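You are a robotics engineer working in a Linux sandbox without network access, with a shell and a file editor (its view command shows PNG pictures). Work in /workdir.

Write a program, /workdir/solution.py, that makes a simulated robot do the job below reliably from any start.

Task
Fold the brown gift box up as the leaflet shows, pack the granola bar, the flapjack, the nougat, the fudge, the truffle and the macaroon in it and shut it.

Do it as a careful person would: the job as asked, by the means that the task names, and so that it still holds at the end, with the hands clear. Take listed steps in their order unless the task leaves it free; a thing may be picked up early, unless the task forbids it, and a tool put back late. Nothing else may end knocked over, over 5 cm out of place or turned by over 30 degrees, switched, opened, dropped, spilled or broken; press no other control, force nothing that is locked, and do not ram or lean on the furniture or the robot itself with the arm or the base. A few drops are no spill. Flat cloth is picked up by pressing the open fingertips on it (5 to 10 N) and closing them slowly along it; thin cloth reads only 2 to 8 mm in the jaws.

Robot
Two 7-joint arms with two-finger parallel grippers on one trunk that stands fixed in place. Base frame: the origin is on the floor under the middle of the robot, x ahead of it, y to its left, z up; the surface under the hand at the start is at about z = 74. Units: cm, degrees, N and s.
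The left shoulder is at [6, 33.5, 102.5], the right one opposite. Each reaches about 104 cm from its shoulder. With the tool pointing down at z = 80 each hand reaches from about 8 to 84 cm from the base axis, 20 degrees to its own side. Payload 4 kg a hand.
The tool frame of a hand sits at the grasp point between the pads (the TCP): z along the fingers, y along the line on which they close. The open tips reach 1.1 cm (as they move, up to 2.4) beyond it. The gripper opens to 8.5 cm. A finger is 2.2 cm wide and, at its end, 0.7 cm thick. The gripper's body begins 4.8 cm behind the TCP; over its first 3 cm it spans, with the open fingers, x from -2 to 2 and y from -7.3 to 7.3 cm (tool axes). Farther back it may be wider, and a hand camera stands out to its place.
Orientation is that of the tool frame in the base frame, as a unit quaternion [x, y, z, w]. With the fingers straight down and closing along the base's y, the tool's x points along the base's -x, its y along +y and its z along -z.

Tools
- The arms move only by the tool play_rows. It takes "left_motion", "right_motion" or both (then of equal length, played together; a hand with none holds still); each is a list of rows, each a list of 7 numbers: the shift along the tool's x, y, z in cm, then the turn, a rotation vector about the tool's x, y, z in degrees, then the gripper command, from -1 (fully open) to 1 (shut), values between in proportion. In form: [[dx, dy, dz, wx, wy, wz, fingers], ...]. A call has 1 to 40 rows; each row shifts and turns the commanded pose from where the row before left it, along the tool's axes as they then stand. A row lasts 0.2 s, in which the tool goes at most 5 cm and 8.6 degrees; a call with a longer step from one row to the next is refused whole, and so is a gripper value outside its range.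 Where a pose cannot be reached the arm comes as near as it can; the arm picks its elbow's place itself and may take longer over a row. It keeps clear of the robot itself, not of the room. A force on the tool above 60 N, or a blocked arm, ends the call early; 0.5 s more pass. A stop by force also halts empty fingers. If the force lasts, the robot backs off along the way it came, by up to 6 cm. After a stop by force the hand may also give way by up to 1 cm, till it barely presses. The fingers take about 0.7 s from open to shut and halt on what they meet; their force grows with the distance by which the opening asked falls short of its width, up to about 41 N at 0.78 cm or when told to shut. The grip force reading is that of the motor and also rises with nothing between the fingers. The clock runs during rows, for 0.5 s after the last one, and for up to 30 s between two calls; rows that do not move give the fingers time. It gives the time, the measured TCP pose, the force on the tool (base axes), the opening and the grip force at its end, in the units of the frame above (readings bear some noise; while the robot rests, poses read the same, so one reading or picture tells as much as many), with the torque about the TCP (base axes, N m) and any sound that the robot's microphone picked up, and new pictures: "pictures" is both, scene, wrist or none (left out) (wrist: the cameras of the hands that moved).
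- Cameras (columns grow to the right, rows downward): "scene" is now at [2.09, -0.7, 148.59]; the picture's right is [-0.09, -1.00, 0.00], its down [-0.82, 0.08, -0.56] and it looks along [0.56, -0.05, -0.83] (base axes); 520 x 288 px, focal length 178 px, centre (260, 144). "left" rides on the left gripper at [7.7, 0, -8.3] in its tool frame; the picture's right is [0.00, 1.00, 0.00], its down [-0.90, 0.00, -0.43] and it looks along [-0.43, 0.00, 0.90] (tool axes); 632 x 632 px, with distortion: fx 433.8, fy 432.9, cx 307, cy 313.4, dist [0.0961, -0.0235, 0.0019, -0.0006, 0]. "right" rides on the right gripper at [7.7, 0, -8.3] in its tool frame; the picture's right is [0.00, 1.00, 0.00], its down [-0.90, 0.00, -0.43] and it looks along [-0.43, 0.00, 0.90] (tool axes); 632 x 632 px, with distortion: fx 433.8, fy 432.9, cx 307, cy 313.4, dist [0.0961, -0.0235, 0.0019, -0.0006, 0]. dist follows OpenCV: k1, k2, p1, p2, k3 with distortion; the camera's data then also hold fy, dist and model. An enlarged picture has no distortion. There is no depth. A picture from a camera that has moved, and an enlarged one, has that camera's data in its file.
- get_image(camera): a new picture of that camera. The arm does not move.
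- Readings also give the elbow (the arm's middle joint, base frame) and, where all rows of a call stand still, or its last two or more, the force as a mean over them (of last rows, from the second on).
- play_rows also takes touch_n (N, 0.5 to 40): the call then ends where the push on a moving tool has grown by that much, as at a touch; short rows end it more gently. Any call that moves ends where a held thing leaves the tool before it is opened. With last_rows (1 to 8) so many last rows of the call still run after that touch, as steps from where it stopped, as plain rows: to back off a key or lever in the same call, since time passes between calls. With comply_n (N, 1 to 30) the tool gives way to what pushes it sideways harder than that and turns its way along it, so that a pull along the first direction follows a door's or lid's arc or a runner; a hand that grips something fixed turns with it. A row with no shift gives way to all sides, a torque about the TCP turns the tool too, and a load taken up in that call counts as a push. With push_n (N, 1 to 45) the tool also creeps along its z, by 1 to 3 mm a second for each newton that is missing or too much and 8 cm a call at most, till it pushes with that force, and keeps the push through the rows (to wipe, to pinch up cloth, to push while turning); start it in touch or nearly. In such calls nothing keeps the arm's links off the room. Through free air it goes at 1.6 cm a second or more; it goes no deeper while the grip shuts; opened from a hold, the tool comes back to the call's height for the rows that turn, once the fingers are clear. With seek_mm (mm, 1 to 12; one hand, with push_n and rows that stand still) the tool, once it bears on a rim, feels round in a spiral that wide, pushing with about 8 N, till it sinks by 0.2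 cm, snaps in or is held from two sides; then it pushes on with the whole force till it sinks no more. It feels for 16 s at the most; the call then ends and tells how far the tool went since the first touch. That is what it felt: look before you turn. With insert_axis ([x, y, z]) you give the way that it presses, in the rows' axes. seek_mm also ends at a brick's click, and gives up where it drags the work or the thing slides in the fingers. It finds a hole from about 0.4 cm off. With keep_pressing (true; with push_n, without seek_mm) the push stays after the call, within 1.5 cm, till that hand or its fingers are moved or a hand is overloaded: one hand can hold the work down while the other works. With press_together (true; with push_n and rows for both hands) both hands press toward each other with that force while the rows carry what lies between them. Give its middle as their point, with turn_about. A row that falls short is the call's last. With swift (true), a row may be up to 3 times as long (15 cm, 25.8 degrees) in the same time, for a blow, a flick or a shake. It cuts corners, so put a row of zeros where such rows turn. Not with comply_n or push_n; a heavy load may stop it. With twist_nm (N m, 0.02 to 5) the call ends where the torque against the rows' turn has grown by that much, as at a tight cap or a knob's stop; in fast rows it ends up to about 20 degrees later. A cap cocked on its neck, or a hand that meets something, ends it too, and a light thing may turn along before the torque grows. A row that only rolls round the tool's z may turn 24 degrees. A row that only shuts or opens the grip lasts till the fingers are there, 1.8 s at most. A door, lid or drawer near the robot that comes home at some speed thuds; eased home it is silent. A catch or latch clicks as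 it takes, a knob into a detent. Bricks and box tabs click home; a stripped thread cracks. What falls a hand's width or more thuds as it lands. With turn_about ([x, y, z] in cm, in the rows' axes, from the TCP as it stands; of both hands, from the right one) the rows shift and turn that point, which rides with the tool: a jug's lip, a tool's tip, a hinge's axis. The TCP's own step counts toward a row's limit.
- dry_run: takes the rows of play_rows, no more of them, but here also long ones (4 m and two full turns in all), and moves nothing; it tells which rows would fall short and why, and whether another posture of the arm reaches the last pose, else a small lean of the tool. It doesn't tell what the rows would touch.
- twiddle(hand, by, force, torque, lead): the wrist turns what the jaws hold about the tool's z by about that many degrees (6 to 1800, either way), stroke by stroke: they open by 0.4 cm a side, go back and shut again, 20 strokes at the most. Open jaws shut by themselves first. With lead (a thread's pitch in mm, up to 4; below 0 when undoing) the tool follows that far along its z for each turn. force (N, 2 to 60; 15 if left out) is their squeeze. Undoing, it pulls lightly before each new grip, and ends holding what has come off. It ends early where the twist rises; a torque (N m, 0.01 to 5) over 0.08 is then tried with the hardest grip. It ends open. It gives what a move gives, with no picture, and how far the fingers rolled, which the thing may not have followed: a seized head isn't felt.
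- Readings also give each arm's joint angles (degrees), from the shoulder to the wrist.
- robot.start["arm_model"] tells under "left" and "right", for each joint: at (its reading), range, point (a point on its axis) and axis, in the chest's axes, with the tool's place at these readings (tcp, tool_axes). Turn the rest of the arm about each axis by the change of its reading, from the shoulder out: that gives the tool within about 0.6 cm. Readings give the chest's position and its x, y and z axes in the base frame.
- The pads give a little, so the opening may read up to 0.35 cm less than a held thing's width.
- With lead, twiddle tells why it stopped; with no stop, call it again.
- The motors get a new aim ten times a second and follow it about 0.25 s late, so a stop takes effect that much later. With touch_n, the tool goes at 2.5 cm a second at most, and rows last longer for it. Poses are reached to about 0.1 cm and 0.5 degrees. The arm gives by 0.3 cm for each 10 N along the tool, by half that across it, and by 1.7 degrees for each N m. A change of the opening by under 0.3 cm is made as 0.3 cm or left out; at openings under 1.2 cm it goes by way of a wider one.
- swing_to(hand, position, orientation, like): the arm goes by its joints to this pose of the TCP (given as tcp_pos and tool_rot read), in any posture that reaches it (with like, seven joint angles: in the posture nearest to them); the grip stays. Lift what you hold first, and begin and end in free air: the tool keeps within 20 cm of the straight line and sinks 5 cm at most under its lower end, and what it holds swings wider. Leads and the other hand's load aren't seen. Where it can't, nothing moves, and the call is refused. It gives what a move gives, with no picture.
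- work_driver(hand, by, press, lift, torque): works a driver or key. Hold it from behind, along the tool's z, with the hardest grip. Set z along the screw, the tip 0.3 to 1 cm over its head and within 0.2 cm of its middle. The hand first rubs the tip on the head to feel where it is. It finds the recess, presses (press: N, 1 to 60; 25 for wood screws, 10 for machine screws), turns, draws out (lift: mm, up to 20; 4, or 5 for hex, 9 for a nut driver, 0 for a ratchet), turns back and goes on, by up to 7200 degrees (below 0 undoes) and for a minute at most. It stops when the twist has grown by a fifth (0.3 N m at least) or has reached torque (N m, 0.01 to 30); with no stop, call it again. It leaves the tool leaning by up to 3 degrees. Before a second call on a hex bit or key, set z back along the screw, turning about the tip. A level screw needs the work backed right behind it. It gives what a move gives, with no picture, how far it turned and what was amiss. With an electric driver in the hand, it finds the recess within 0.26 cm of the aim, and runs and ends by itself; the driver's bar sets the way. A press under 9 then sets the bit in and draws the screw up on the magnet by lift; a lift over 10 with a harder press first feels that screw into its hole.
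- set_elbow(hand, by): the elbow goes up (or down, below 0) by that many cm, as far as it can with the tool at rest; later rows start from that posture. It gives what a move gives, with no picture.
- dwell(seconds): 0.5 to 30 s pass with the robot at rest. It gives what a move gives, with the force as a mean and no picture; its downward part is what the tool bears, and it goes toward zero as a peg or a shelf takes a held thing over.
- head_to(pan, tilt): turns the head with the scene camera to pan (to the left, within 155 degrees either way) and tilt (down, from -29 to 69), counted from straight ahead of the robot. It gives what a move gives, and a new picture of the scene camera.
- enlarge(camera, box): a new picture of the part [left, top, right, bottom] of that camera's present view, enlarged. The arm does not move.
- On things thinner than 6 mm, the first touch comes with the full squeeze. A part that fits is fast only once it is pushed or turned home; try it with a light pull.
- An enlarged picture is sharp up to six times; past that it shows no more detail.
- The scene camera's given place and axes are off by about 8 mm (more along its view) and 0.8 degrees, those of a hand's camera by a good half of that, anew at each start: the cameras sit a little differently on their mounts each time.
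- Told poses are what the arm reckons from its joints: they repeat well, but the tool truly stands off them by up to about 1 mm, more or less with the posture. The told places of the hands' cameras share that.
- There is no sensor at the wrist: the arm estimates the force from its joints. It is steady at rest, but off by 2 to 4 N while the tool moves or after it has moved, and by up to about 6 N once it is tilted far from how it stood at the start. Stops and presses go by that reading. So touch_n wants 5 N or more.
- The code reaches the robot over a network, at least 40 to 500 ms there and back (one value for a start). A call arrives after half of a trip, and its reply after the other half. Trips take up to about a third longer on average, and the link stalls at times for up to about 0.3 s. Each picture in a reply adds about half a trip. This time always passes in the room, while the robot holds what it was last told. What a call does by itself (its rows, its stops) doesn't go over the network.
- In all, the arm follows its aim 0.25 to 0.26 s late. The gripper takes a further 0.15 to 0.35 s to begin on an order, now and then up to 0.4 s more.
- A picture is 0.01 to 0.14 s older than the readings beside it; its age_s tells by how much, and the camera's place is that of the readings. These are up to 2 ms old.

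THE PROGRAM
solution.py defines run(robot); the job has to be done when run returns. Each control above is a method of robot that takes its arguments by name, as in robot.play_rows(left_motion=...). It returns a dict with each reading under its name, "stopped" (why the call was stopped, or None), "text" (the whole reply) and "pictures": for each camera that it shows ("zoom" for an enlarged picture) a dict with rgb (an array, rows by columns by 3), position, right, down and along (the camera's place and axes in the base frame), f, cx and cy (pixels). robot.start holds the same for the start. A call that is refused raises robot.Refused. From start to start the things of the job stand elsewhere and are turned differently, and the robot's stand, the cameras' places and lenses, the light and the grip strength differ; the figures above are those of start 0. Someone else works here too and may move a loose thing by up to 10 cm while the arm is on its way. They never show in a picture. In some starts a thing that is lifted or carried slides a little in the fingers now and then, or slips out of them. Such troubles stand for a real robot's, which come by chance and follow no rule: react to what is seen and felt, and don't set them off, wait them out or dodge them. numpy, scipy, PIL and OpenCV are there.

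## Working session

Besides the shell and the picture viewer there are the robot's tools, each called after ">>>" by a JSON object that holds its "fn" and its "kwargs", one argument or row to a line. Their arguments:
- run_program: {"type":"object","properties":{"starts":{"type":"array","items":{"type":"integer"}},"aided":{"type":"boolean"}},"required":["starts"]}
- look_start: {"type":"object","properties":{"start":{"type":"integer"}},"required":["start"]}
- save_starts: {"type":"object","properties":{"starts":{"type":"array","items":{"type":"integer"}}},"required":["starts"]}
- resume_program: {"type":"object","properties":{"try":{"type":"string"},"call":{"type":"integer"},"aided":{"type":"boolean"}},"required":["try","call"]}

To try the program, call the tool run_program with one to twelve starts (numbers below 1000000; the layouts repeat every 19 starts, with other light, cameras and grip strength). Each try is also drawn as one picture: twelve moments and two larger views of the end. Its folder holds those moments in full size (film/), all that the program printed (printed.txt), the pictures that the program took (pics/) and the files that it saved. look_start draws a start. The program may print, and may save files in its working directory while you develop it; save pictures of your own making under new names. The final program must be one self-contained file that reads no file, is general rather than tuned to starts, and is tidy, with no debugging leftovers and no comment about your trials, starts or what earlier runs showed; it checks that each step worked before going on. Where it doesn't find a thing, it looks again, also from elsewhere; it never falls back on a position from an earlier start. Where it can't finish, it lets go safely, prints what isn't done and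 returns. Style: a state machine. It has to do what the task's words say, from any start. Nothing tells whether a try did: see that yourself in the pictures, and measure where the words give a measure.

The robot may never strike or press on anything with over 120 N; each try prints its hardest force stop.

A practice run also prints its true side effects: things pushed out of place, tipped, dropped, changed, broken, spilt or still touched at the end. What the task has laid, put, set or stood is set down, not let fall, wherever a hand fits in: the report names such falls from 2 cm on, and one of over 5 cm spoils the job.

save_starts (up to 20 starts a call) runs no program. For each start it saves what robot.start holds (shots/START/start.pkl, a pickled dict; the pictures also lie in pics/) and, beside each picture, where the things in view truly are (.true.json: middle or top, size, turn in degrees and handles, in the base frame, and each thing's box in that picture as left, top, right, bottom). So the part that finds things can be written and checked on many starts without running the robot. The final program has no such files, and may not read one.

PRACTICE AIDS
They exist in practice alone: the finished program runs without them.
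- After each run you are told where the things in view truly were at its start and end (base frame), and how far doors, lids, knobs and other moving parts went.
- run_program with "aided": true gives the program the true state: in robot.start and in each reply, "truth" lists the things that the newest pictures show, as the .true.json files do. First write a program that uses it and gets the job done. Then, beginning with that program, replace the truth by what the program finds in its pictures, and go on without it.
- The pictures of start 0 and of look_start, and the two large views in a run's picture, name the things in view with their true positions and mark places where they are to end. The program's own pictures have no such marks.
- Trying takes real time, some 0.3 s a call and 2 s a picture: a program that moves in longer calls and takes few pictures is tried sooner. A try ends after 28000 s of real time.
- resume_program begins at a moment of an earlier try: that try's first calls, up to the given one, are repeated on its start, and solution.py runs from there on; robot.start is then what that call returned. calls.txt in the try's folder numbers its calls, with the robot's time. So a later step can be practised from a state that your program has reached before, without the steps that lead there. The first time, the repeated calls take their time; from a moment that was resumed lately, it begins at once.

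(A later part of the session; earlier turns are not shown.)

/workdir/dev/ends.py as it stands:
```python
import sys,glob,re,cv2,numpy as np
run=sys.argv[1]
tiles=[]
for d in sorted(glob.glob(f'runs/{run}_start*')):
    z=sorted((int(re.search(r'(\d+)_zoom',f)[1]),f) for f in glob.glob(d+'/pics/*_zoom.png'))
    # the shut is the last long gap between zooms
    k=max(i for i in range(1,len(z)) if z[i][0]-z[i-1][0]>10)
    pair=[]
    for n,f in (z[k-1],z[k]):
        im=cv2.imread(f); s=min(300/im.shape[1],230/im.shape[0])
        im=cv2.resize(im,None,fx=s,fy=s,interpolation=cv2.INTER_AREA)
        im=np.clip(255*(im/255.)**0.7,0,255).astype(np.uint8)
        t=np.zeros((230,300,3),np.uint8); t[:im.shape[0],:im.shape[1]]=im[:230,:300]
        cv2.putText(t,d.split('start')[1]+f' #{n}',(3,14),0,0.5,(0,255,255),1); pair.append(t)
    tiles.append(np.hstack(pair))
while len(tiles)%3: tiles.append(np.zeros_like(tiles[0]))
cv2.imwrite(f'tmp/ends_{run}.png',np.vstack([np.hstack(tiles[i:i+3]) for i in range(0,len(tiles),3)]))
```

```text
truly, at the start (base frame, cm): brown gift box middle [41.8, -7.4, 74.1], turned 2.0 degrees; granola bar middle [67.0, 10.9, 74.8], turned 177.0 degrees; brown gift box inside top [41.8, -7.2, 74.3], turned 2.0 degrees; flapjack middle [60.2, 11.6, 74.9], turned 103.0 degrees; nougat middle [54.3, -31.0, 75.0], turned -69.0 degrees; fudge middle [67.8, -18.8, 75.0], turned -131.0 degrees; truffle middle [60.0, -15.5, 75.1], turned -11.0 degrees; macaroon middle [65.5, -0.5, 75.1], turned -177.0 degrees; brown gift box right lid wing middle [51.3, 13.8, 74.1], turned to 0.0 degrees (shut 90.0, open 0.0); brown gift box lid middle [41.3, 13.2, 74.1], turned to 0.0 degrees (shut 90.0, open 0.0); brown gift box lid flap middle [41.0, 22.8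, 74.1], turned to 0.0 degrees (shut 90.0, open 0.0); brown gift box right front ear middle [53.2, -17.9, 74.1], turned to -0.0 degrees (shut 90.0, open 0.0); brown gift box inner wall middle [42.3, -23.4, 74.1], turned to 0.0 degrees (shut 90.0, open 0.0); brown gift box wall top middle [42.2, -20.7, 74.1], turned to -0.0 degrees (shut 90.0, open 0.0); brown gift box front wall middle [42.1, -18.0, 74.1], turned to -0.0 degrees (shut 90.0, open 0.0); brown gift box right back ear middle [52.6, 3.4, 74.1], turned to 0.0 degrees (shut 90.0, open 0.0)
truly, at the end (base frame, cm): brown gift box middle [43.3, -4.2, 74.1], turned 0.0 degrees; granola bar middle [39.8, -4.2, 75.1], turned -90.0 degrees; brown gift box inside top [43.3, -4.0, 74.3], turned 0.0 degrees; flapjack middle [46.1, 0.0, 75.2], turned 0.0 degrees; nougat middle [47.0, -4.4, 75.3], turned -90.0 degrees; fudge middle [40.3, 0.3, 75.3], turned -90.0 degrees; truffle middle [40.4, -8.3, 75.4], turned 48.0 degrees; macaroon middle [46.1, -8.4, 75.4], turned -147.0 degrees; brown gift box wall top middle [43.3, -12.0, 79.0], turned to 79.9 degrees (shut 90.0, open 0.0); brown gift box front wall middle [43.3, -12.3, 76.6], turned to 89.5 degrees (shut 90.0, open 0.0); brown gift box inner wall middle [43.3, -11.6, 76.7], turned to 99.1 degrees (shut 90.0, open 0.0); brown gift box right front ear middle [49.1, -12.0, 76.6], turned to 89.6 degrees (shut 90.0, open 0.0); brown gift box lid flap middle [43.3, -11.2, 76.9], turned to 87.3 degrees (shut 90.0, open 0.0); brown gift box lid middle [43.3, -3.5, 78.9], turned to 92.5 degrees (shut 90.0, open 0.0); brown gift box right side middle [52.0, -4.1, 76.6], turned to 89.2 degrees (shut 90.0, open 0.0); brown gift box left lid wing middle [35.2, -3.8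, 77.0], turned to 92.0 degrees (shut 90.0, open 0.0)
truly, parts that move: brown gift box right lid wing turns from 90 (shut) to 0 (open) degrees: 0 at the start, 0 to 156.3 on the way, 92 at the end; brown gift box lid turns from 90 (shut) to 0 (open) degrees: 0 at the start, -3.1 to 92.5 on the way, 92.5 at the end; brown gift box lid flap turns from 90 (shut) to 0 (open) degrees: 0 at the start, 0 to 115.2 on the way, 87.3 at the end; brown gift box right front ear turns from 90 (shut) to 0 (open) degrees: -0 at the start, -27.9 to 146 on the way, 89.6 at the end; brown gift box inner wall turns from 90 (shut) to 0 (open) degrees: 0 at the start, 0 to 121.2 on the way, 99.1 at the end; brown gift box wall top turns from 90 (shut) to 0 (open) degrees: -0 at the start, -0 to 80.4 on the way, 79.9 at the end; brown gift box front wall turns from 90 (shut) to 0 (open) degrees: -0 at the start, -0 to 91.7 on the way, 89.5 at the end; brown gift box right back ear turns from 90 (shut) to 0 (open) degrees: 0 at the start, -27.9 to 148.1 on the way, 89.4 at the end
The box is folded, packed and shut.

start 144: the program ran to its end; ended at 830 s after 419 calls; force stops 0; side effects: none; picture: runs/084_start144/film.png
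truly, at the start (base frame, cm): brown gift box middle [37.5, -9.6, 74.1], turned -11.0 degrees; granola bar middle [65.8, 16.6, 74.8], turned 91.0 degrees; brown gift box inside top [37.5, -9.4, 74.3], turned -11.0 degrees; flapjack middle [64.1, 7.6, 74.9], turned -141.0 degrees; nougat middle [57.6, -5.0, 75.0], turned 98.0 degrees; fudge middle [66.5, -4.2, 75.0], turned -31.0 degrees; truffle middle [64.8, -19.7, 75.1], turned -29.0 degrees; macaroon middle [57.5, -15.5, 75.1], turned -169.0 degrees; brown gift box lid flap middle [43.0, 20.1, 74.1], turned to 0.0 degrees (shut 90.0, open 0.0); brown gift box right lid wing middle [51.2, 9.1, 74.1], turned to 0.0 degrees (shut 90.0, open 0.0); brown gift box lid middle [41.3, 10.7, 74.1], turned to 0.0 degrees (shut 90.0, open 0.0); brown gift box left lid wing middle [31.5, 12.8, 74.1], turned to 0.0 degrees (shut 90.0, open 0.0); brown gift box right back ear middle [50.3, -1.3, 74.1], turned to 0.0 degrees (shut 90.0, open 0.0); brown gift box back wall middle [39.4, 0.8, 74.1], turned to -0.0 degrees (shut 90.0, open 0.0); brown gift box right front ear middle [46.3, -22.2, 74.1], turned to -0.0 degrees (shut 90.0, open 0.0); brown gift box inner wall middle [34.5, -25.3, 74.1], turned to 0.0 degrees (shut 90.0, open 0.0)
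truly, at the end (base frame, cm): brown gift box middle [38.3, -7.5, 74.1], turned -1.0 degrees; granola bar middle [34.8, -7.7, 75.1], turned 88.0 degrees; brown gift box inside top [38.3, -7.3, 74.3], turned -1.0 degrees; flapjack middle [41.2, -3.5, 75.2], turned 179.0 degrees; nougat middle [42.0, -7.8, 75.3], turned 89.0 degrees; brown gift box wall top middle [38.1, -15.4, 79.0], turned to 84.0 degrees (shut 90.0, open 0.0); brown gift box right front ear middle [43.9, -15.5, 76.6], turned to 89.6 degrees (shut 90.0, open 0.0); brown gift box front wall middle [38.1, -15.7, 76.6], turned to 89.4 degrees (shut 90.0, open 0.0); brown gift box lid flap middle [38.1, -14.5, 77.1], turned to 87.3 degrees (shut 90.0, open 0.0); brown gift box inner wall middle [38.1, -15.0, 76.7], turned to 95.1 degrees (shut 90.0, open 0.0); brown gift box lid middle [38.3, -6.8, 79.0], turned to 92.2 degrees (shut 90.0, open 0.0); brown gift box right lid wing middle [46.4, -7.3, 77.2], turned to 93.0 degrees (shut 90.0, open 0.0); brown gift box right side middle [47.0, -7.7, 76.6], turned to 89.3 degrees (shut 90.0, open 0.0); brown gift box left lid wing middle [30.2, -6.9, 77.2], turned to 93.7 degrees (shut 90.0, open 0.0); brown gift box left side middle [29.6, -7.3, 76.6], turned to 89.4 degrees (shut 90.0, open 0.0); brown gift box right back ear middle [44.5, 0.2, 76.6], turned to 89.4 degrees (shut 90.0, open 0.0)
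truly, parts that move: brown gift box lid flap turns from 90 (shut) to 0 (open) degrees: 0 at the start, 0 to 117.8 on the way, 87.3 at the end; brown gift box right lid wing turns from 90 (shut) to 0 (open) degrees: 0 at the start, 0 to 157.7 on the way, 93 at the end; brown gift box lid turns from 90 (shut) to 0 (open) degrees: 0 at the start, -0.7 to 92.2 on the way, 92.2 at the end; brown gift box left lid wing turns from 90 (shut) to 0 (open) degrees: 0 at the start, 0 to 158.7 on the way, 93.7 at the end; brown gift box right back ear turns from 90 (shut) to 0 (open) degrees: 0 at the start, -27.9 to 150 on the way, 89.4 at the end; brown gift box back wall turns from 90 (shut) to 0 (open) degrees: -0 at the start, -0 to 90.5 on the way, 87.3 at the end; brown gift box right front ear turns from 90 (shut) to 0 (open) degrees: -0 at the start, -27.9 to 148.9 on the way, 89.6 at the end; brown gift box inner wall turns from 90 (shut) to 0 (open) degrees: 0 at the start, 0 to 121.8 on the way, 95.1 at the end
The box is folded, packed and shut.

start 145: the program ran to its end; ended at 794 s after 432 calls; force stops 0; side effects: none; picture: runs/084_start145/film.png
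truly, at the start (base frame, cm): brown gift box middle [43.2, -8.3, 74.1], turned 155.0 degrees; granola bar middle [52.0, 19.6, 74.8], turned 159.0 degrees; brown gift box inside top [43.1, -8.5, 74.3], turned 155.0 degrees; flapjack middle [58.9, 11.9, 74.9], turned 46.0 degrees; nougat middle [69.4, -4.4, 75.0], turned -54.0 degrees; fudge middle [66.1, 12.3, 75.0], turned -3.0 degrees; truffle middle [67.5, -24.0, 75.1], turned -93.0 degrees; macaroon middle [63.3, -8.7, 75.1], turned 178.0 degrees; brown gift box inner wall middle [50.0, 6.2, 74.1], turned to 0.0 degrees (shut 90.0, open 0.0); brown gift box wall top middle [48.9, 3.7, 74.1], turned to -0.0 degrees (shut 90.0, open 0.0); brown gift box left back ear middle [48.7, -22.5, 74.1], turned to 0.0 degrees (shut 90.0, open 0.0); brown gift box left lid wing middle [43.3, -31.5, 74.1], turned to 0.0 degrees (shut 90.0, open 0.0); brown gift box front wall middle [47.7, 1.2, 74.1], turned to -0.0 degrees (shut 90.0, open 0.0); brown gift box right front ear middle [37.8, 6.1, 74.1], turned to -0.0 degrees (shut 90.0, open 0.0); brown gift box back wall middle [38.6, -17.9, 74.1], turned to -0.0 degrees (shut 90.0, open 0.0); brown gift box lid middle [34.3, -27.0, 74.1], turned to -0.0 degrees (shut 90.0, open 0.0)
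truly, at the end (base frame, cm): brown gift box middle [44.2, 0.7, 74.1], turned -180.0 degrees; granola bar middle [40.9, 0.8, 75.1], turned 91.0 degrees; brown gift box inside top [44.2, 0.5, 74.3], turned -180.0 degrees; flapjack middle [47.1, -3.3, 75.2], turned 1.0 degrees; nougat middle [47.8, 0.9, 75.3], turned -90.0 degrees; fudge middle [41.1, -3.6, 75.3], turned -90.0 degrees; truffle middle [41.2, 4.7, 75.4], turned -3.0 degrees; macaroon middle [47.0, 4.7, 75.4], turned -152.0 degrees; brown gift box back wall middle [44.3, -7.5, 76.6], turned to 88.6 degrees (shut 90.0, open 0.0); brown gift box left back ear middle [50.2, -7.1, 76.6], turned to 89.5 degrees (shut 90.0, open 0.0); brown gift box right back ear middle [38.3, -7.2, 76.6], turned to 89.5 degrees (shut 90.0, open 0.0); brown gift box wall top middle [44.1, 8.6, 79.0], turned to 80.8 degrees (shut 90.0, open 0.0); brown gift box front wall middle [44.1, 8.9, 76.6], turned to 89.5 degrees (shut 90.0, open 0.0); brown gift box lid middle [44.2, 0.1, 78.8], turned to 92.3 degrees (shut 90.0, open 0.0); brown gift box inner wall middle [44.1, 8.2, 76.7], turned to 98.3 degrees (shut 90.0, open 0.0); brown gift box lid flap middle [44.1, 7.8, 76.7], turned to 87.7 degrees (shut 90.0, open 0.0)
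truly, parts that move: brown gift box inner wall turns from 90 (shut) to 0 (open) degrees: 0 at the start, 0 to 122.8 on the way, 98.3 at the end; brown gift box wall top turns from 90 (shut) to 0 (open) degrees: -0 at the start, -0 to 81 on the way, 80.8 at the end; brown gift box left back ear turns from 90 (shut) to 0 (open) degrees: 0 at the start, -27.9 to 150.1 on the way, 89.5 at the end; brown gift box left lid wing turns from 90 (shut) to 0 (open) degrees: 0 at the start, 0 to 157.5 on the way, 92.7 at the end; brown gift box front wall turns from 90 (shut) to 0 (open) degrees: -0 at the start, -0 to 92 on the way, 89.5 at the end; brown gift box right front ear turns from 90 (shut) to 0 (open) degrees: -0 at the start, -50.5 to 151.1 on the way, 89.6 at the end; brown gift box back wall turns from 90 (shut) to 0 (open) degrees: -0 at the start, -0 to 90.5 on the way, 88.6 at the end; brown gift box lid turns from 90 (shut) to 0 (open) degrees: -0 at the start, -1.5 to 92.3 on the way, 92.3 at the end
The box is folded, packed and shut.

start 146: the program ran to its end; ended at 742 s after 425 calls; force stops 0; side effects: none; picture: runs/084_start146/film.png
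truly, at the start (base frame, cm): brown gift box middle [37.1, -3.2, 74.1], turned 2.0 degrees; granola bar middle [54.3, 30.2, 74.8], turned -29.0 degrees; brown gift box inside top [37.1, -3.1, 74.3], turned 2.0 degrees; flapjack middle [68.0, 6.1, 74.9], turned 5.0 degrees; nougat middle [61.3, -13.4, 75.0], turned -16.0 degrees; fudge middle [53.0, -25.4, 75.0], turned -44.0 degrees; truffle middle [54.0, 19.5, 75.1], turned -157.0 degrees; macaroon middle [58.8, -20.8, 75.1], turned -86.0 degrees; brown gift box right front ear middle [48.5, -13.6, 74.1], turned to -0.0 degrees (shut 90.0, open 0.0); brown gift box inner wall middle [37.7, -19.2, 74.1], turned to 0.0 degrees (shut 90.0, open 0.0); brown gift box wall top middle [37.6, -16.5, 74.1], turned to -0.0 degrees (shut 90.0, open 0.0); brown gift box front wall middle [37.5, -13.8, 74.1], turned to -0.0 degrees (shut 90.0, open 0.0); brown gift box right side middle [48.2, -2.8, 74.1], turned to 0.0 degrees (shut 90.0, open 0.0); brown gift box right lid wing middle [46.4, 18.1, 74.1], turned to 0.0 degrees (shut 90.0, open 0.0); brown gift box right back ear middle [47.8, 7.7, 74.1], turned to 0.0 degrees (shut 90.0, open 0.0); brown gift box lid middle [36.3, 17.4, 74.1], turned to 0.0 degrees (shut 90.0, open 0.0)
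truly, at the end (base frame, cm): brown gift box middle [40.2, -8.8, 74.1], turned 1.0 degrees; granola bar middle [37.0, -9.1, 75.1], turned -88.0 degrees; brown gift box inside top [40.2, -8.7, 74.3], turned 1.0 degrees; flapjack middle [43.2, -4.6, 75.2], turned 1.0 degrees; nougat middle [43.9, -8.9, 75.3], turned -89.0 degrees; brown gift box wall top middle [40.3, -16.7, 79.0], turned to 81.9 degrees (shut 90.0, open 0.0); brown gift box right front ear middle [46.1, -16.6, 76.6], turned to 89.6 degrees (shut 90.0, open 0.0); brown gift box front wall middle [40.3, -17.0, 76.6], turned to 89.5 degrees (shut 90.0, open 0.0); brown gift box inner wall middle [40.3, -16.3, 76.7], turned to 97.2 degrees (shut 90.0, open 0.0); brown gift box lid flap middle [40.3, -15.9, 76.9], turned to 88.8 degrees (shut 90.0, open 0.0); brown gift box lid middle [40.2, -8.3, 78.9], turned to 91.3 degrees (shut 90.0, open 0.0); brown gift box right lid wing middle [48.3, -8.4, 77.0], turned to 92.8 degrees (shut 90.0, open 0.0); brown gift box right side middle [48.9, -8.7, 76.6], turned to 89.2 degrees (shut 90.0, open 0.0); brown gift box left lid wing middle [32.1, -8.7, 77.0], turned to 94.4 degrees (shut 90.0, open 0.0); brown gift box left side middle [31.5, -9.0, 76.6], turned to 89.2 degrees (shut 90.0, open 0.0); brown gift box right back ear middle [46.1, -0.9, 76.6], turned to 89.5 degrees (shut 90.0, open 0.0)
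truly, parts that move: brown gift box right front ear turns from 90 (shut) to 0 (open) degrees: -0 at the start, -27.9 to 152.7 on the way, 89.6 at the end; brown gift box inner wall turns from 90 (shut) to 0 (open) degrees: 0 at the start, 0 to 123.8 on the way, 97.2 at the end; brown gift box wall top turns from 90 (shut) to 0 (open) degrees: -0 at the start, -0 to 82.3 on the way, 81.9 at the end; brown gift box front wall turns from 90 (shut) to 0 (open) degrees: -0 at the start, -0 to 91.6 on the way, 89.5 at the end; brown gift box right side turns from 90 (shut) to 0 (open) degrees: 0 at the start, 0 to 146.6 on the way, 89.2 at the end; brown gift box right lid wing turns from 90 (shut) to 0 (open) degrees: 0 at the start, 0 to 157.7 on the way, 92.8 at the end; brown gift box right back ear turns from 90 (shut) to 0 (open) degrees: 0 at the start, -27.9 to 150.5 on the way, 89.5 at the end; brown gift box lid turns from 90 (shut) to 0 (open) degrees: 0 at the start, -0.7 to 91.3 on the way, 91.3 at the end
The box is folded, packed and shut.

start 147: the program ran to its end; ended at 815 s after 467 calls; force stops 0; side effects: none; picture: runs/084_start147/film.png
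truly, at the start (base frame, cm): brown gift box middle [46.7, -3.3, 74.1], turned -174.0 degrees; granola bar middle [60.5, 17.6, 74.8], turned -135.0 degrees; brown gift box inside top [46.7, -3.5, 74.3], turned -174.0 degrees; flapjack middle [69.1, 14.8, 74.9], turned -3.0 degrees; nougat middle [66.0, -16.9, 75.0], turned 130.0 degrees; fudge middle [68.4, 6.7, 75.0], turned 86.0 degrees; truffle middle [68.7, -2.4, 75.1], turned 14.0 degrees; macaroon middle [74.2, -31.6, 75.1], turned 136.0 degrees; brown gift box lid middle [48.7, -23.8, 74.1], turned to 0.0 degrees (shut 90.0, open 0.0); brown gift box back wall middle [47.7, -13.8, 74.1], turned to -0.0 degrees (shut 90.0, open 0.0); brown gift box left lid wing middle [58.7, -23.2, 74.1], turned to 0.0 degrees (shut 90.0, open 0.0); brown gift box left back ear middle [58.7, -12.7, 74.1], turned to 0.0 degrees (shut 90.0, open 0.0); brown gift box right lid wing middle [38.7, -25.1, 74.1], turned to 0.0 degrees (shut 90.0, open 0.0); brown gift box lid flap middle [49.6, -33.4, 74.1], turned to 0.0 degrees (shut 90.0, open 0.0); brown gift box right back ear middle [36.7, -14.8, 74.1], turned to 0.0 degrees (shut 90.0, open 0.0); brown gift box inner wall middle [45.2, 12.6, 74.1], turned to 0.0 degrees (shut 90.0, open 0.0)
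truly, at the end (base frame, cm): brown gift box middle [44.4, -1.7, 74.1], turned -178.0 degrees; granola bar middle [40.9, -1.7, 75.1], turned -88.0 degrees; brown gift box inside top [44.4, -1.9, 74.3], turned -178.0 degrees; flapjack middle [47.2, -5.7, 75.2], turned 2.0 degrees; nougat middle [47.8, -1.5, 75.3], turned 92.0 degrees; fudge middle [41.5, -6.2, 75.3], turned 2.0 degrees; truffle middle [41.2, 2.1, 75.4], turned 77.0 degrees; macaroon middle [47.0, 2.3, 75.4], turned -163.0 degrees; brown gift box back wall middle [44.7, -9.9, 76.6], turned to 88.2 degrees (shut 90.0, open 0.0); brown gift box right back ear middle [38.7, -9.7, 76.6], turned to 89.4 degrees (shut 90.0, open 0.0); brown gift box left back ear middle [50.6, -9.3, 76.6], turned to 89.4 degrees (shut 90.0, open 0.0); brown gift box lid middle [44.4, -2.3, 78.9], turned to 92.5 degrees (shut 90.0, open 0.0); brown gift box right lid wing middle [36.3, -2.3, 77.0], turned to 94.2 degrees (shut 90.0, open 0.0); brown gift box wall top middle [44.1, 6.1, 79.0], turned to 81.6 degrees (shut 90.0, open 0.0); brown gift box right side middle [35.7, -2.0, 76.6], turned to 89.3 degrees (shut 90.0, open 0.0); brown gift box left side middle [53.1, -1.4, 76.6], turned to 89.3 degrees (shut 90.0, open 0.0)
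truly, parts that move: brown gift box lid turns from 90 (shut) to 0 (open) degrees: 0 at the start, -0.8 to 92.5 on the way, 92.5 at the end; brown gift box back wall turns from 90 (shut) to 0 (open) degrees: -0 at the start, -0 to 90.5 on the way, 88.2 at the end; brown gift box left lid wing turns from 90 (shut) to 0 (open) degrees: 0 at the start, 0 to 158.5 on the way, 93.4 at the end; brown gift box left back ear turns from 90 (shut) to 0 (open) degrees: 0 at the start, -27.9 to 148.9 on the way, 89.4 at the end; brown gift box right lid wing turns from 90 (shut) to 0 (open) degrees: 0 at the start, 0 to 159.9 on the way, 94.2 at the end; brown gift box lid flap turns from 90 (shut) to 0 (open) degrees: 0 at the start, 0 to 111.7 on the way, 95.3 at the end; brown gift box right back ear turns from 90 (shut) to 0 (open) degrees: 0 at the start, -52.9 to 152.8 on the way, 89.4 at the end; brown gift box inner wall turns from 90 (shut) to 0 (open) degrees: 0 at the start, 0 to 121.8 on the way, 97.4 at the end
granola bar: it has been moved
The box is folded, packed and shut.

start 148: the program ran to its end; ended at 875 s after 447 calls; force stops 0; side effects: none; picture: runs/084_start148/film.png
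truly, at the start (base frame, cm): brown gift box middle [39.6, -0.2, 74.1], turned -20.0 degrees; granola bar middle [64.2, 27.5, 74.8], turned -101.0 degrees; brown gift box inside top [39.7, 0.0, 74.3], turned -20.0 degrees; flapjack middle [64.6, 7.7, 74.9], turned -40.0 degrees; nougat middle [66.8, -4.9, 75.0], turned -16.0 degrees; fudge middle [59.7, -15.2, 75.0], turned 88.0 degrees; truffle middle [53.7, -30.6, 75.1], turned 109.0 degrees; macaroon middle [61.3, -1.1, 75.1], turned 16.0 degrees; brown gift box right front ear middle [46.4, -14.0, 74.1], turned to -0.0 degrees (shut 90.0, open 0.0); brown gift box lid middle [46.6, 19.3, 74.1], turned to 0.0 degrees (shut 90.0, open 0.0); brown gift box lid flap middle [49.8, 28.3, 74.1], turned to 0.0 degrees (shut 90.0, open 0.0); brown gift box right lid wing middle [56.1, 16.1, 74.1], turned to 0.0 degrees (shut 90.0, open 0.0); brown gift box left lid wing middle [37.2, 22.9, 74.1], turned to 0.0 degrees (shut 90.0, open 0.0); brown gift box back wall middle [43.2, 9.8, 74.1], turned to -0.0 degrees (shut 90.0, open 0.0); brown gift box right side middle [50.0, -3.9, 74.1], turned to 0.0 degrees (shut 90.0, open 0.0); brown gift box inner wall middle [34.2, -15.2, 74.1], turned to 0.0 degrees (shut 90.0, open 0.0)
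truly, at the end (base frame, cm): brown gift box middle [40.0, -6.4, 74.1], turned -1.0 degrees; granola bar middle [36.6, -6.4, 75.1], turned -91.0 degrees; brown gift box inside top [40.0, -6.2, 74.3], turned -1.0 degrees; brown gift box wall top middle [39.9, -14.3, 79.0], turned to 82.7 degrees (shut 90.0, open 0.0); brown gift box right front ear middle [45.6, -14.3, 76.6], turned to 89.6 degrees (shut 90.0, open 0.0); brown gift box front wall middle [39.8, -14.6, 76.6], turned to 89.4 degrees (shut 90.0, open 0.0); brown gift box lid flap middle [39.9, -13.4, 77.0], turned to 87.1 degrees (shut 90.0, open 0.0); brown gift box inner wall middle [39.9, -13.9, 76.7], turned to 96.4 degrees (shut 90.0, open 0.0); brown gift box lid middle [40.0, -5.7, 79.0], turned to 92.5 degrees (shut 90.0, open 0.0); brown gift box right lid wing middle [48.1, -6.1, 77.1], turned to 92.8 degrees (shut 90.0, open 0.0); brown gift box right side middle [48.7, -6.6, 76.6], turned to 89.2 degrees (shut 90.0, open 0.0); brown gift box left lid wing middle [31.9, -5.9, 77.1], turned to 93.5 degrees (shut 90.0, open 0.0); brown gift box left side middle [31.3, -6.3, 76.6], turned to 89.2 degrees (shut 90.0, open 0.0); brown gift box right back ear middle [46.1, 1.3, 76.6], turned to 89.5 degrees (shut 90.0, open 0.0); brown gift box back wall middle [40.1, 1.9, 76.6], turned to 87.4 degrees (shut 90.0, open 0.0); brown gift box left back ear middle [34.1, 1.5, 76.6], turned to 89.5 degrees (shut 90.0, open 0.0)
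truly, parts that move: brown gift box right front ear turns from 90 (shut) to 0 (open) degrees: -0 at the start, -30.2 to 151.6 on the way, 89.6 at the end; brown gift box lid turns from 90 (shut) to 0 (open) degrees: 0 at the start, -0.9 to 92.5 on the way, 92.5 at the end; brown gift box lid flap turns from 90 (shut) to 0 (open) degrees: 0 at the start, 0 to 114.6 on the way, 87.1 at the end; brown gift box right lid wing turns from 90 (shut) to 0 (open) degrees: 0 at the start, 0 to 157.8 on the way, 92.8 at the end; brown gift box left lid wing turns from 90 (shut) to 0 (open) degrees: 0 at the start, 0 to 158.8 on the way, 93.5 at the end; brown gift box back wall turns from 90 (shut) to 0 (open) degrees: -0 at the start, -0 to 90.5 on the way, 87.4 at the end; brown gift box right side turns from 90 (shut) to 0 (open) degrees: 0 at the start, 0 to 147.3 on the way, 89.2 at the end; brown gift box inner wall turns from 90 (shut) to 0 (open) degrees: 0 at the start, 0 to 122.5 on the way, 96.4 at the end
The box is folded, packed and shut.

start 149: the program ran to its end; ended at 1017 s after 466 calls; force stops 0; side effects: none; picture: runs/084_start149/film.png
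truly, at the start (base frame, cm): brown gift box middle [43.3, 7.0, 74.1], turned 10.0 degrees; granola bar middle [63.4, 14.6, 74.8], turned -93.0 degrees; brown gift box inside top [43.3, 7.2, 74.3], turned 10.0 degrees; flapjack middle [49.2, -15.6, 74.9], turned 84.0 degrees; nougat middle [67.1, 26.0, 75.0], turned 164.0 degrees; fudge middle [62.3, -14.4, 75.0], turned -39.0 degrees; truffle middle [58.1, -31.6, 75.1], turned -55.0 degrees; macaroon middle [41.6, -21.3, 75.1], turned 52.0 degrees; brown gift box right back ear middle [52.3, 19.3, 74.1], turned to 0.0 degrees (shut 90.0, open 0.0); brown gift box right side middle [54.2, 9.0, 74.1], turned to 0.0 degrees (shut 90.0, open 0.0); brown gift box inner wall middle [46.1, -8.7, 74.1], turned to 0.0 degrees (shut 90.0, open 0.0); brown gift box back wall middle [41.4, 17.5, 74.1], turned to -0.0 degrees (shut 90.0, open 0.0); brown gift box right lid wing middle [49.5, 29.4, 74.1], turned to 0.0 degrees (shut 90.0, open 0.0); brown gift box wall top middle [45.6, -6.1, 74.1], turned to -0.0 degrees (shut 90.0, open 0.0); brown gift box lid middle [39.7, 27.3, 74.1], turned to 0.0 degrees (shut 90.0, open 0.0); brown gift box front wall middle [45.2, -3.4, 74.1], turned to -0.0 degrees (shut 90.0, open 0.0)
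truly, at the end (base frame, cm): brown gift box middle [40.0, 9.4, 74.1], turned -2.0 degrees; granola bar middle [36.4, 9.6, 75.1], turned -92.0 degrees; brown gift box inside top [40.0, 9.6, 74.3], turned -2.0 degrees; flapjack middle [42.9, 13.6, 75.2], turned 177.0 degrees; nougat middle [43.4, 9.1, 75.3], turned 88.0 degrees; fudge middle [37.0, 14.0, 75.3], turned -2.0 degrees; truffle middle [36.6, 5.4, 75.4], turned 33.0 degrees; macaroon middle [42.5, 5.2, 75.4], turned 110.0 degrees; brown gift box back wall middle [40.3, 17.6, 76.6], turned to 89.6 degrees (shut 90.0, open 0.0); brown gift box right back ear middle [46.3, 17.0, 76.6], turned to 89.6 degrees (shut 90.0, open 0.0); brown gift box left back ear middle [34.3, 17.5, 76.6], turned to 89.6 degrees (shut 90.0, open 0.0); brown gift box lid middle [40.0, 9.9, 78.9], turned to 91.1 degrees (shut 90.0, open 0.0); brown gift box right lid wing middle [48.1, 9.3, 77.0], turned to 91.5 degrees (shut 90.0, open 0.0); brown gift box right side middle [48.7, 9.1, 76.6], turned to 89.2 degrees (shut 90.0, open 0.0); brown gift box left lid wing middle [31.9, 10.0, 77.0], turned to 93.5 degrees (shut 90.0, open 0.0); brown gift box wall top middle [39.7, 1.6, 79.0], turned to 81.4 degrees (shut 90.0, open 0.0)
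truly, parts that move: brown gift box right back ear turns from 90 (shut) to 0 (open) degrees: 0 at the start, -27.1 to 148.3 on the way, 89.6 at the end; brown gift box right side turns from 90 (shut) to 0 (open) degrees: 0 at the start, 0 to 145.9 on the way, 89.2 at the end; brown gift box inner wall turns from 90 (shut) to 0 (open) degrees: 0 at the start, 0 to 118.8 on the way, 97.6 at the end; brown gift box back wall turns from 90 (shut) to 0 (open) degrees: -0 at the start, -0 to 90.5 on the way, 89.6 at the end; brown gift box right lid wing turns from 90 (shut) to 0 (open) degrees: 0 at the start, 0 to 155 on the way, 91.5 at the end; brown gift box wall top turns from 90 (shut) to 0 (open) degrees: -0 at the start, -0 to 81.5 on the way, 81.4 at the end; brown gift box lid turns from 90 (shut) to 0 (open) degrees: 0 at the start, -1.6 to 91.1 on the way, 91.1 at the end; brown gift box front wall turns from 90 (shut) to 0 (open) degrees: -0 at the start, -0 to 91.6 on the way, 89.5 at the end
The box is folded, packed and shut.

start 150: the program ran to its end; ended at 834 s after 477 calls; force stops 0; side effects: none; picture: runs/084_start150/film.png
truly, at the start (base frame, cm): brown gift box middle [60.1, 1.0, 74.1], turned -17.0 degrees; granola bar middle [80.0, -17.1, 74.8], turned -2.0 degrees; brown gift box inside top [60.1, 1.1, 74.3], turned -17.0 degrees; flapjack middle [79.6, -1.5, 74.9], turned 173.0 degrees; nougat middle [71.1, -25.1, 75.0], turned -90.0 degrees; fudge middle [78.9, -10.0, 75.0], turned -110.0 degrees; truffle middle [60.3, -26.7, 75.1], turned 48.0 degrees; macaroon middle [69.4, -31.8, 75.1], turned 90.0 degrees; brown gift box left side middle [49.4, 4.1, 74.1], turned to 0.0 degrees (shut 90.0, open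 0.0); brown gift box left front ear middle [46.4, -6.2, 74.1], turned to -0.0 degrees (shut 90.0, open 0.0); brown gift box left back ear middle [52.5, 14.2, 74.1], turned to 0.0 degrees (shut 90.0, open 0.0); brown gift box front wall middle [57.0, -9.2, 74.1], turned to -0.0 degrees (shut 90.0, open 0.0); brown gift box wall top middle [56.3, -11.8, 74.1], turned to -0.0 degrees (shut 90.0, open 0.0); brown gift box inner wall middle [55.5, -14.4, 74.1], turned to 0.0 degrees (shut 90.0, open 0.0); brown gift box back wall middle [63.1, 11.1, 74.1], turned to -0.0 degrees (shut 90.0, open 0.0); brown gift box left lid wing middle [56.4, 23.9, 74.1], turned to 0.0 degrees (shut 90.0, open 0.0)
truly, at the end (base frame, cm): brown gift box middle [53.4, -3.5, 74.1], turned -2.0 degrees; granola bar middle [50.2, -3.7, 75.1], turned 88.0 degrees; brown gift box inside top [53.4, -3.3, 74.3], turned -2.0 degrees; flapjack middle [56.6, 0.7, 75.2], turned 178.0 degrees; nougat middle [57.0, -3.9, 75.3], turned -92.0 degrees; fudge middle [50.6, 1.0, 75.3], turned -92.0 degrees; truffle middle [50.4, -8.2, 75.4], turned 135.0 degrees; macaroon middle [56.3, -8.3, 75.4], turned 148.0 degrees; brown gift box wall top middle [53.1, -11.3, 79.0], turned to 80.1 degrees (shut 90.0, open 0.0); brown gift box front wall middle [53.1, -11.7, 76.6], turned to 89.5 degrees (shut 90.0, open 0.0); brown gift box inner wall middle [53.2, -11.0, 76.7], turned to 98.9 degrees (shut 90.0, open 0.0); brown gift box lid flap middle [53.2, -10.6, 76.7], turned to 88.7 degrees (shut 90.0, open 0.0); brown gift box right front ear middle [58.9, -11.5, 76.6], turned to 89.6 degrees (shut 90.0, open 0.0); brown gift box lid middle [53.5, -2.9, 78.8], turned to 91.5 degrees (shut 90.0, open 0.0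); brown gift box left lid wing middle [45.3, -2.9, 77.0], turned to 92.6 degrees (shut 90.0, open 0.0); brown gift box left side middle [44.8, -3.2, 76.6], turned to 89.2 degrees (shut 90.0, open 0.0)
truly, parts that move: brown gift box left side turns from 90 (shut) to 0 (open) degrees: 0 at the start, 0 to 150.8 on the way, 89.2 at the end; brown gift box left front ear turns from 90 (shut) to 0 (open) degrees: -0 at the start, -44.9 to 150.9 on the way, 89.6 at the end; brown gift box left back ear turns from 90 (shut) to 0 (open) degrees: 0 at the start, -44.8 to 152.9 on the way, 89.5 at the end; brown gift box front wall turns from 90 (shut) to 0 (open) degrees: -0 at the start, -0 to 91.8 on the way, 89.5 at the end; brown gift box wall top turns from 90 (shut) to 0 (open) degrees: -0 at the start, -0 to 80.4 on the way, 80.1 at the end; brown gift box inner wall turns from 90 (shut) to 0 (open) degrees: 0 at the start, 0 to 116 on the way, 98.9 at the end; brown gift box back wall turns from 90 (shut) to 0 (open) degrees: -0 at the start, -0 to 90.5 on the way, 89.5 at the end; brown gift box left lid wing turns from 90 (shut) to 0 (open) degrees: 0 at the start, 0 to 157.2 on the way, 92.6 at the end
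The box is folded, packed and shut.

start 151: the program ran to its end; ended at 777 s after 448 calls; force stops 0; side effects: none; picture: runs/084_start151/film.png
truly, at the start (base frame, cm): brown gift box middle [46.6, -14.1, 74.1], turned -10.0 degrees; granola bar middle [68.0, 22.2, 74.8], turned 65.0 degrees; brown gift box inside top [46.6, -13.9, 74.3], turned -10.0 degrees; flapjack middle [70.9, 12.0, 74.9], turned 75.0 degrees; nougat middle [70.2, -4.0, 75.0], turned -85.0 degrees; fudge middle [66.7, -18.7, 75.0], turned -163.0 degrees; truffle middle [76.1, -25.3, 75.1], turned -136.0 degrees; macaroon middle [65.6, -10.9, 75.1], turned 126.0 degrees; brown gift box right front ear middle [55.6, -26.6, 74.1], turned to -0.0 degrees (shut 90.0, open 0.0); brown gift box inner wall middle [43.8, -29.9, 74.1], turned to 0.0 degrees (shut 90.0, open 0.0); brown gift box wall top middle [44.2, -27.2, 74.1], turned to -0.0 degrees (shut 90.0, open 0.0); brown gift box front wall middle [44.7, -24.5, 74.1], turned to -0.0 degrees (shut 90.0, open 0.0); brown gift box right side middle [57.5, -16.1, 74.1], turned to 0.0 degrees (shut 90.0, open 0.0); brown gift box lid flap middle [52.0, 15.7, 74.1], turned to 0.0 degrees (shut 90.0, open 0.0); brown gift box lid middle [50.3, 6.2, 74.1], turned to 0.0 degrees (shut 90.0, open 0.0); brown gift box right lid wing middle [60.2, 4.7, 74.1], turned to 0.0 degrees (shut 90.0, open 0.0)
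truly, at the end (base frame, cm): brown gift box middle [44.5, -7.3, 74.1], turned -3.0 degrees; granola bar middle [41.0, -7.4, 75.1], turned 86.0 degrees; brown gift box inside top [44.5, -7.2, 74.3], turned -3.0 degrees; flapjack middle [47.7, -3.4, 75.2], turned -3.0 degrees; nougat middle [48.0, -7.9, 75.3], turned -94.0 degrees; brown gift box wall top middle [44.0, -15.2, 79.0], turned to 80.9 degrees (shut 90.0, open 0.0); brown gift box front wall middle [44.0, -15.5, 76.6], turned to 89.5 degrees (shut 90.0, open 0.0); brown gift box inner wall middle [44.0, -14.8, 76.7], turned to 98.2 degrees (shut 90.0, open 0.0); brown gift box right front ear middle [49.8, -15.5, 76.6], turned to 89.6 degrees (shut 90.0, open 0.0); brown gift box lid flap middle [44.0, -14.4, 76.6], turned to 88.4 degrees (shut 90.0, open 0.0); brown gift box lid middle [44.5, -6.8, 78.7], turned to 91.8 degrees (shut 90.0, open 0.0); brown gift box right lid wing middle [52.6, -7.6, 76.9], turned to 93.5 degrees (shut 90.0, open 0.0); brown gift box right side middle [53.1, -7.9, 76.6], turned to 89.3 degrees (shut 90.0, open 0.0); brown gift box left lid wing middle [36.4, -6.6, 76.9], turned to 94.3 degrees (shut 90.0, open 0.0); brown gift box left side middle [35.8, -6.8, 76.6], turned to 89.3 degrees (shut 90.0, open 0.0); brown gift box right back ear middle [50.9, 0.1, 76.6], turned to 89.6 degrees (shut 90.0, open 0.0)
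truly, parts that move: brown gift box right front ear turns from 90 (shut) to 0 (open) degrees: -0 at the start, -27.9 to 149.8 on the way, 89.6 at the end; brown gift box inner wall turns from 90 (shut) to 0 (open) degrees: 0 at the start, 0 to 122.3 on the way, 98.2 at the end; brown gift box wall top turns from 90 (shut) to 0 (open) degrees: -0 at the start, -0 to 81 on the way, 80.9 at the end; brown gift box front wall turns from 90 (shut) to 0 (open) degrees: -0 at the start, -0 to 91.8 on the way, 89.5 at the end; brown gift box right side turns from 90 (shut) to 0 (open) degrees: 0 at the start, 0 to 146.7 on the way, 89.3 at the end; brown gift box lid flap turns from 90 (shut) to 0 (open) degrees: 0 at the start, 0 to 118.2 on the way, 88.4 at the end; brown gift box lid turns from 90 (shut) to 0 (open) degrees: 0 at the start, -0.7 to 91.8 on the way, 91.8 at the end; brown gift box right lid wing turns from 90 (shut) to 0 (open) degrees: 0 at the start, 0 to 158.8 on the way, 93.5 at the end
The box is folded, packed and shut.
```

```bash
cd /workdir; R=$(ls runs | tail -1 | cut -c1-3); echo $R; python dev/ends.py $R; for d in runs/${R}_*; do echo "$d: $(cat $d/printed.txt | tr '\n' '|')"; done
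```

```text
084
runs/084_start140: The box is folded, packed and shut.|
runs/084_start141: nougat: it has been moved|The box is folded, packed and shut.|
runs/084_start142: flapjack: it slipped out of the fingers|The box is folded, packed and shut.|
runs/084_start143: The box is folded, packed and shut.|
runs/084_start144: The box is folded, packed and shut.|
runs/084_start145: The box is folded, packed and shut.|
runs/084_start146: The box is folded, packed and shut.|
runs/084_start147: granola bar: it has been moved|The box is folded, packed and shut.|
runs/084_start148: The box is folded, packed and shut.|
runs/084_start149: The box is folded, packed and shut.|
runs/084_start150: The box is folded, packed and shut.|
runs/084_start151: The box is folded, packed and shut.|
```

```bash
cd /workdir; cmp solution.py tmp/solution_084.py && echo same
```

```text
same
```

View /workdir/tmp/ends_084.png

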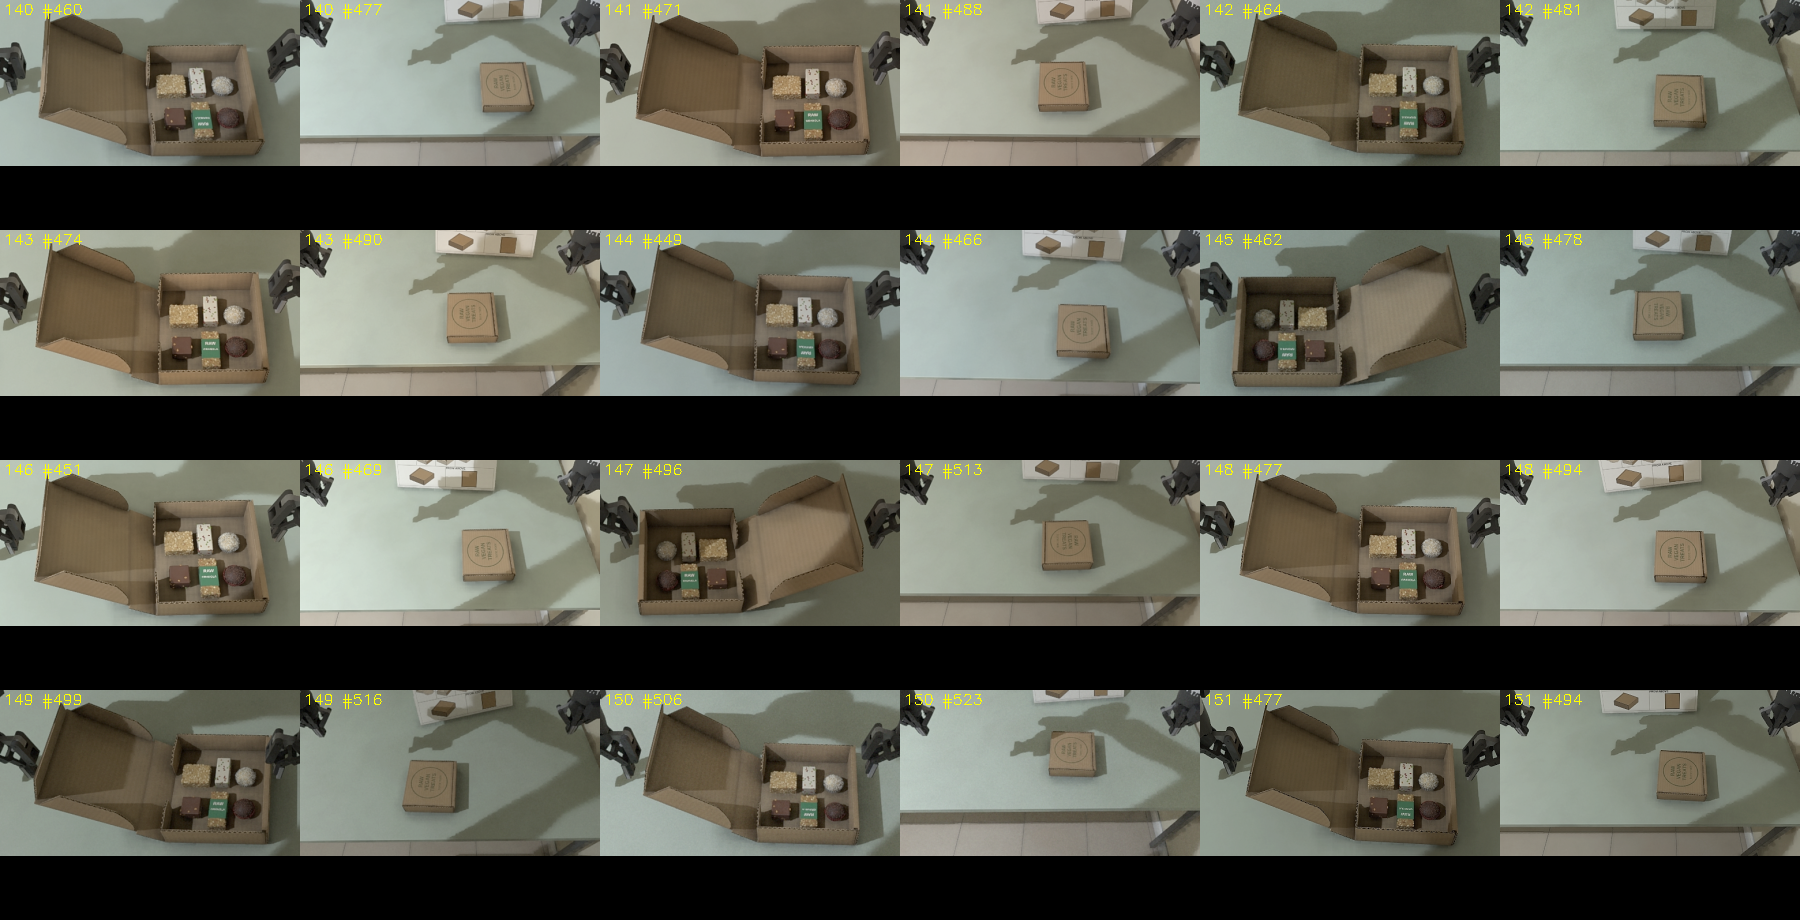

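```bash
cd /workdir; cmp solution.py tmp/solution_084.py && echo same; grep -nE "truth|open\(|trace|pickle|imwrite|start[0-9]" solution.py | head
```

```text
same
```

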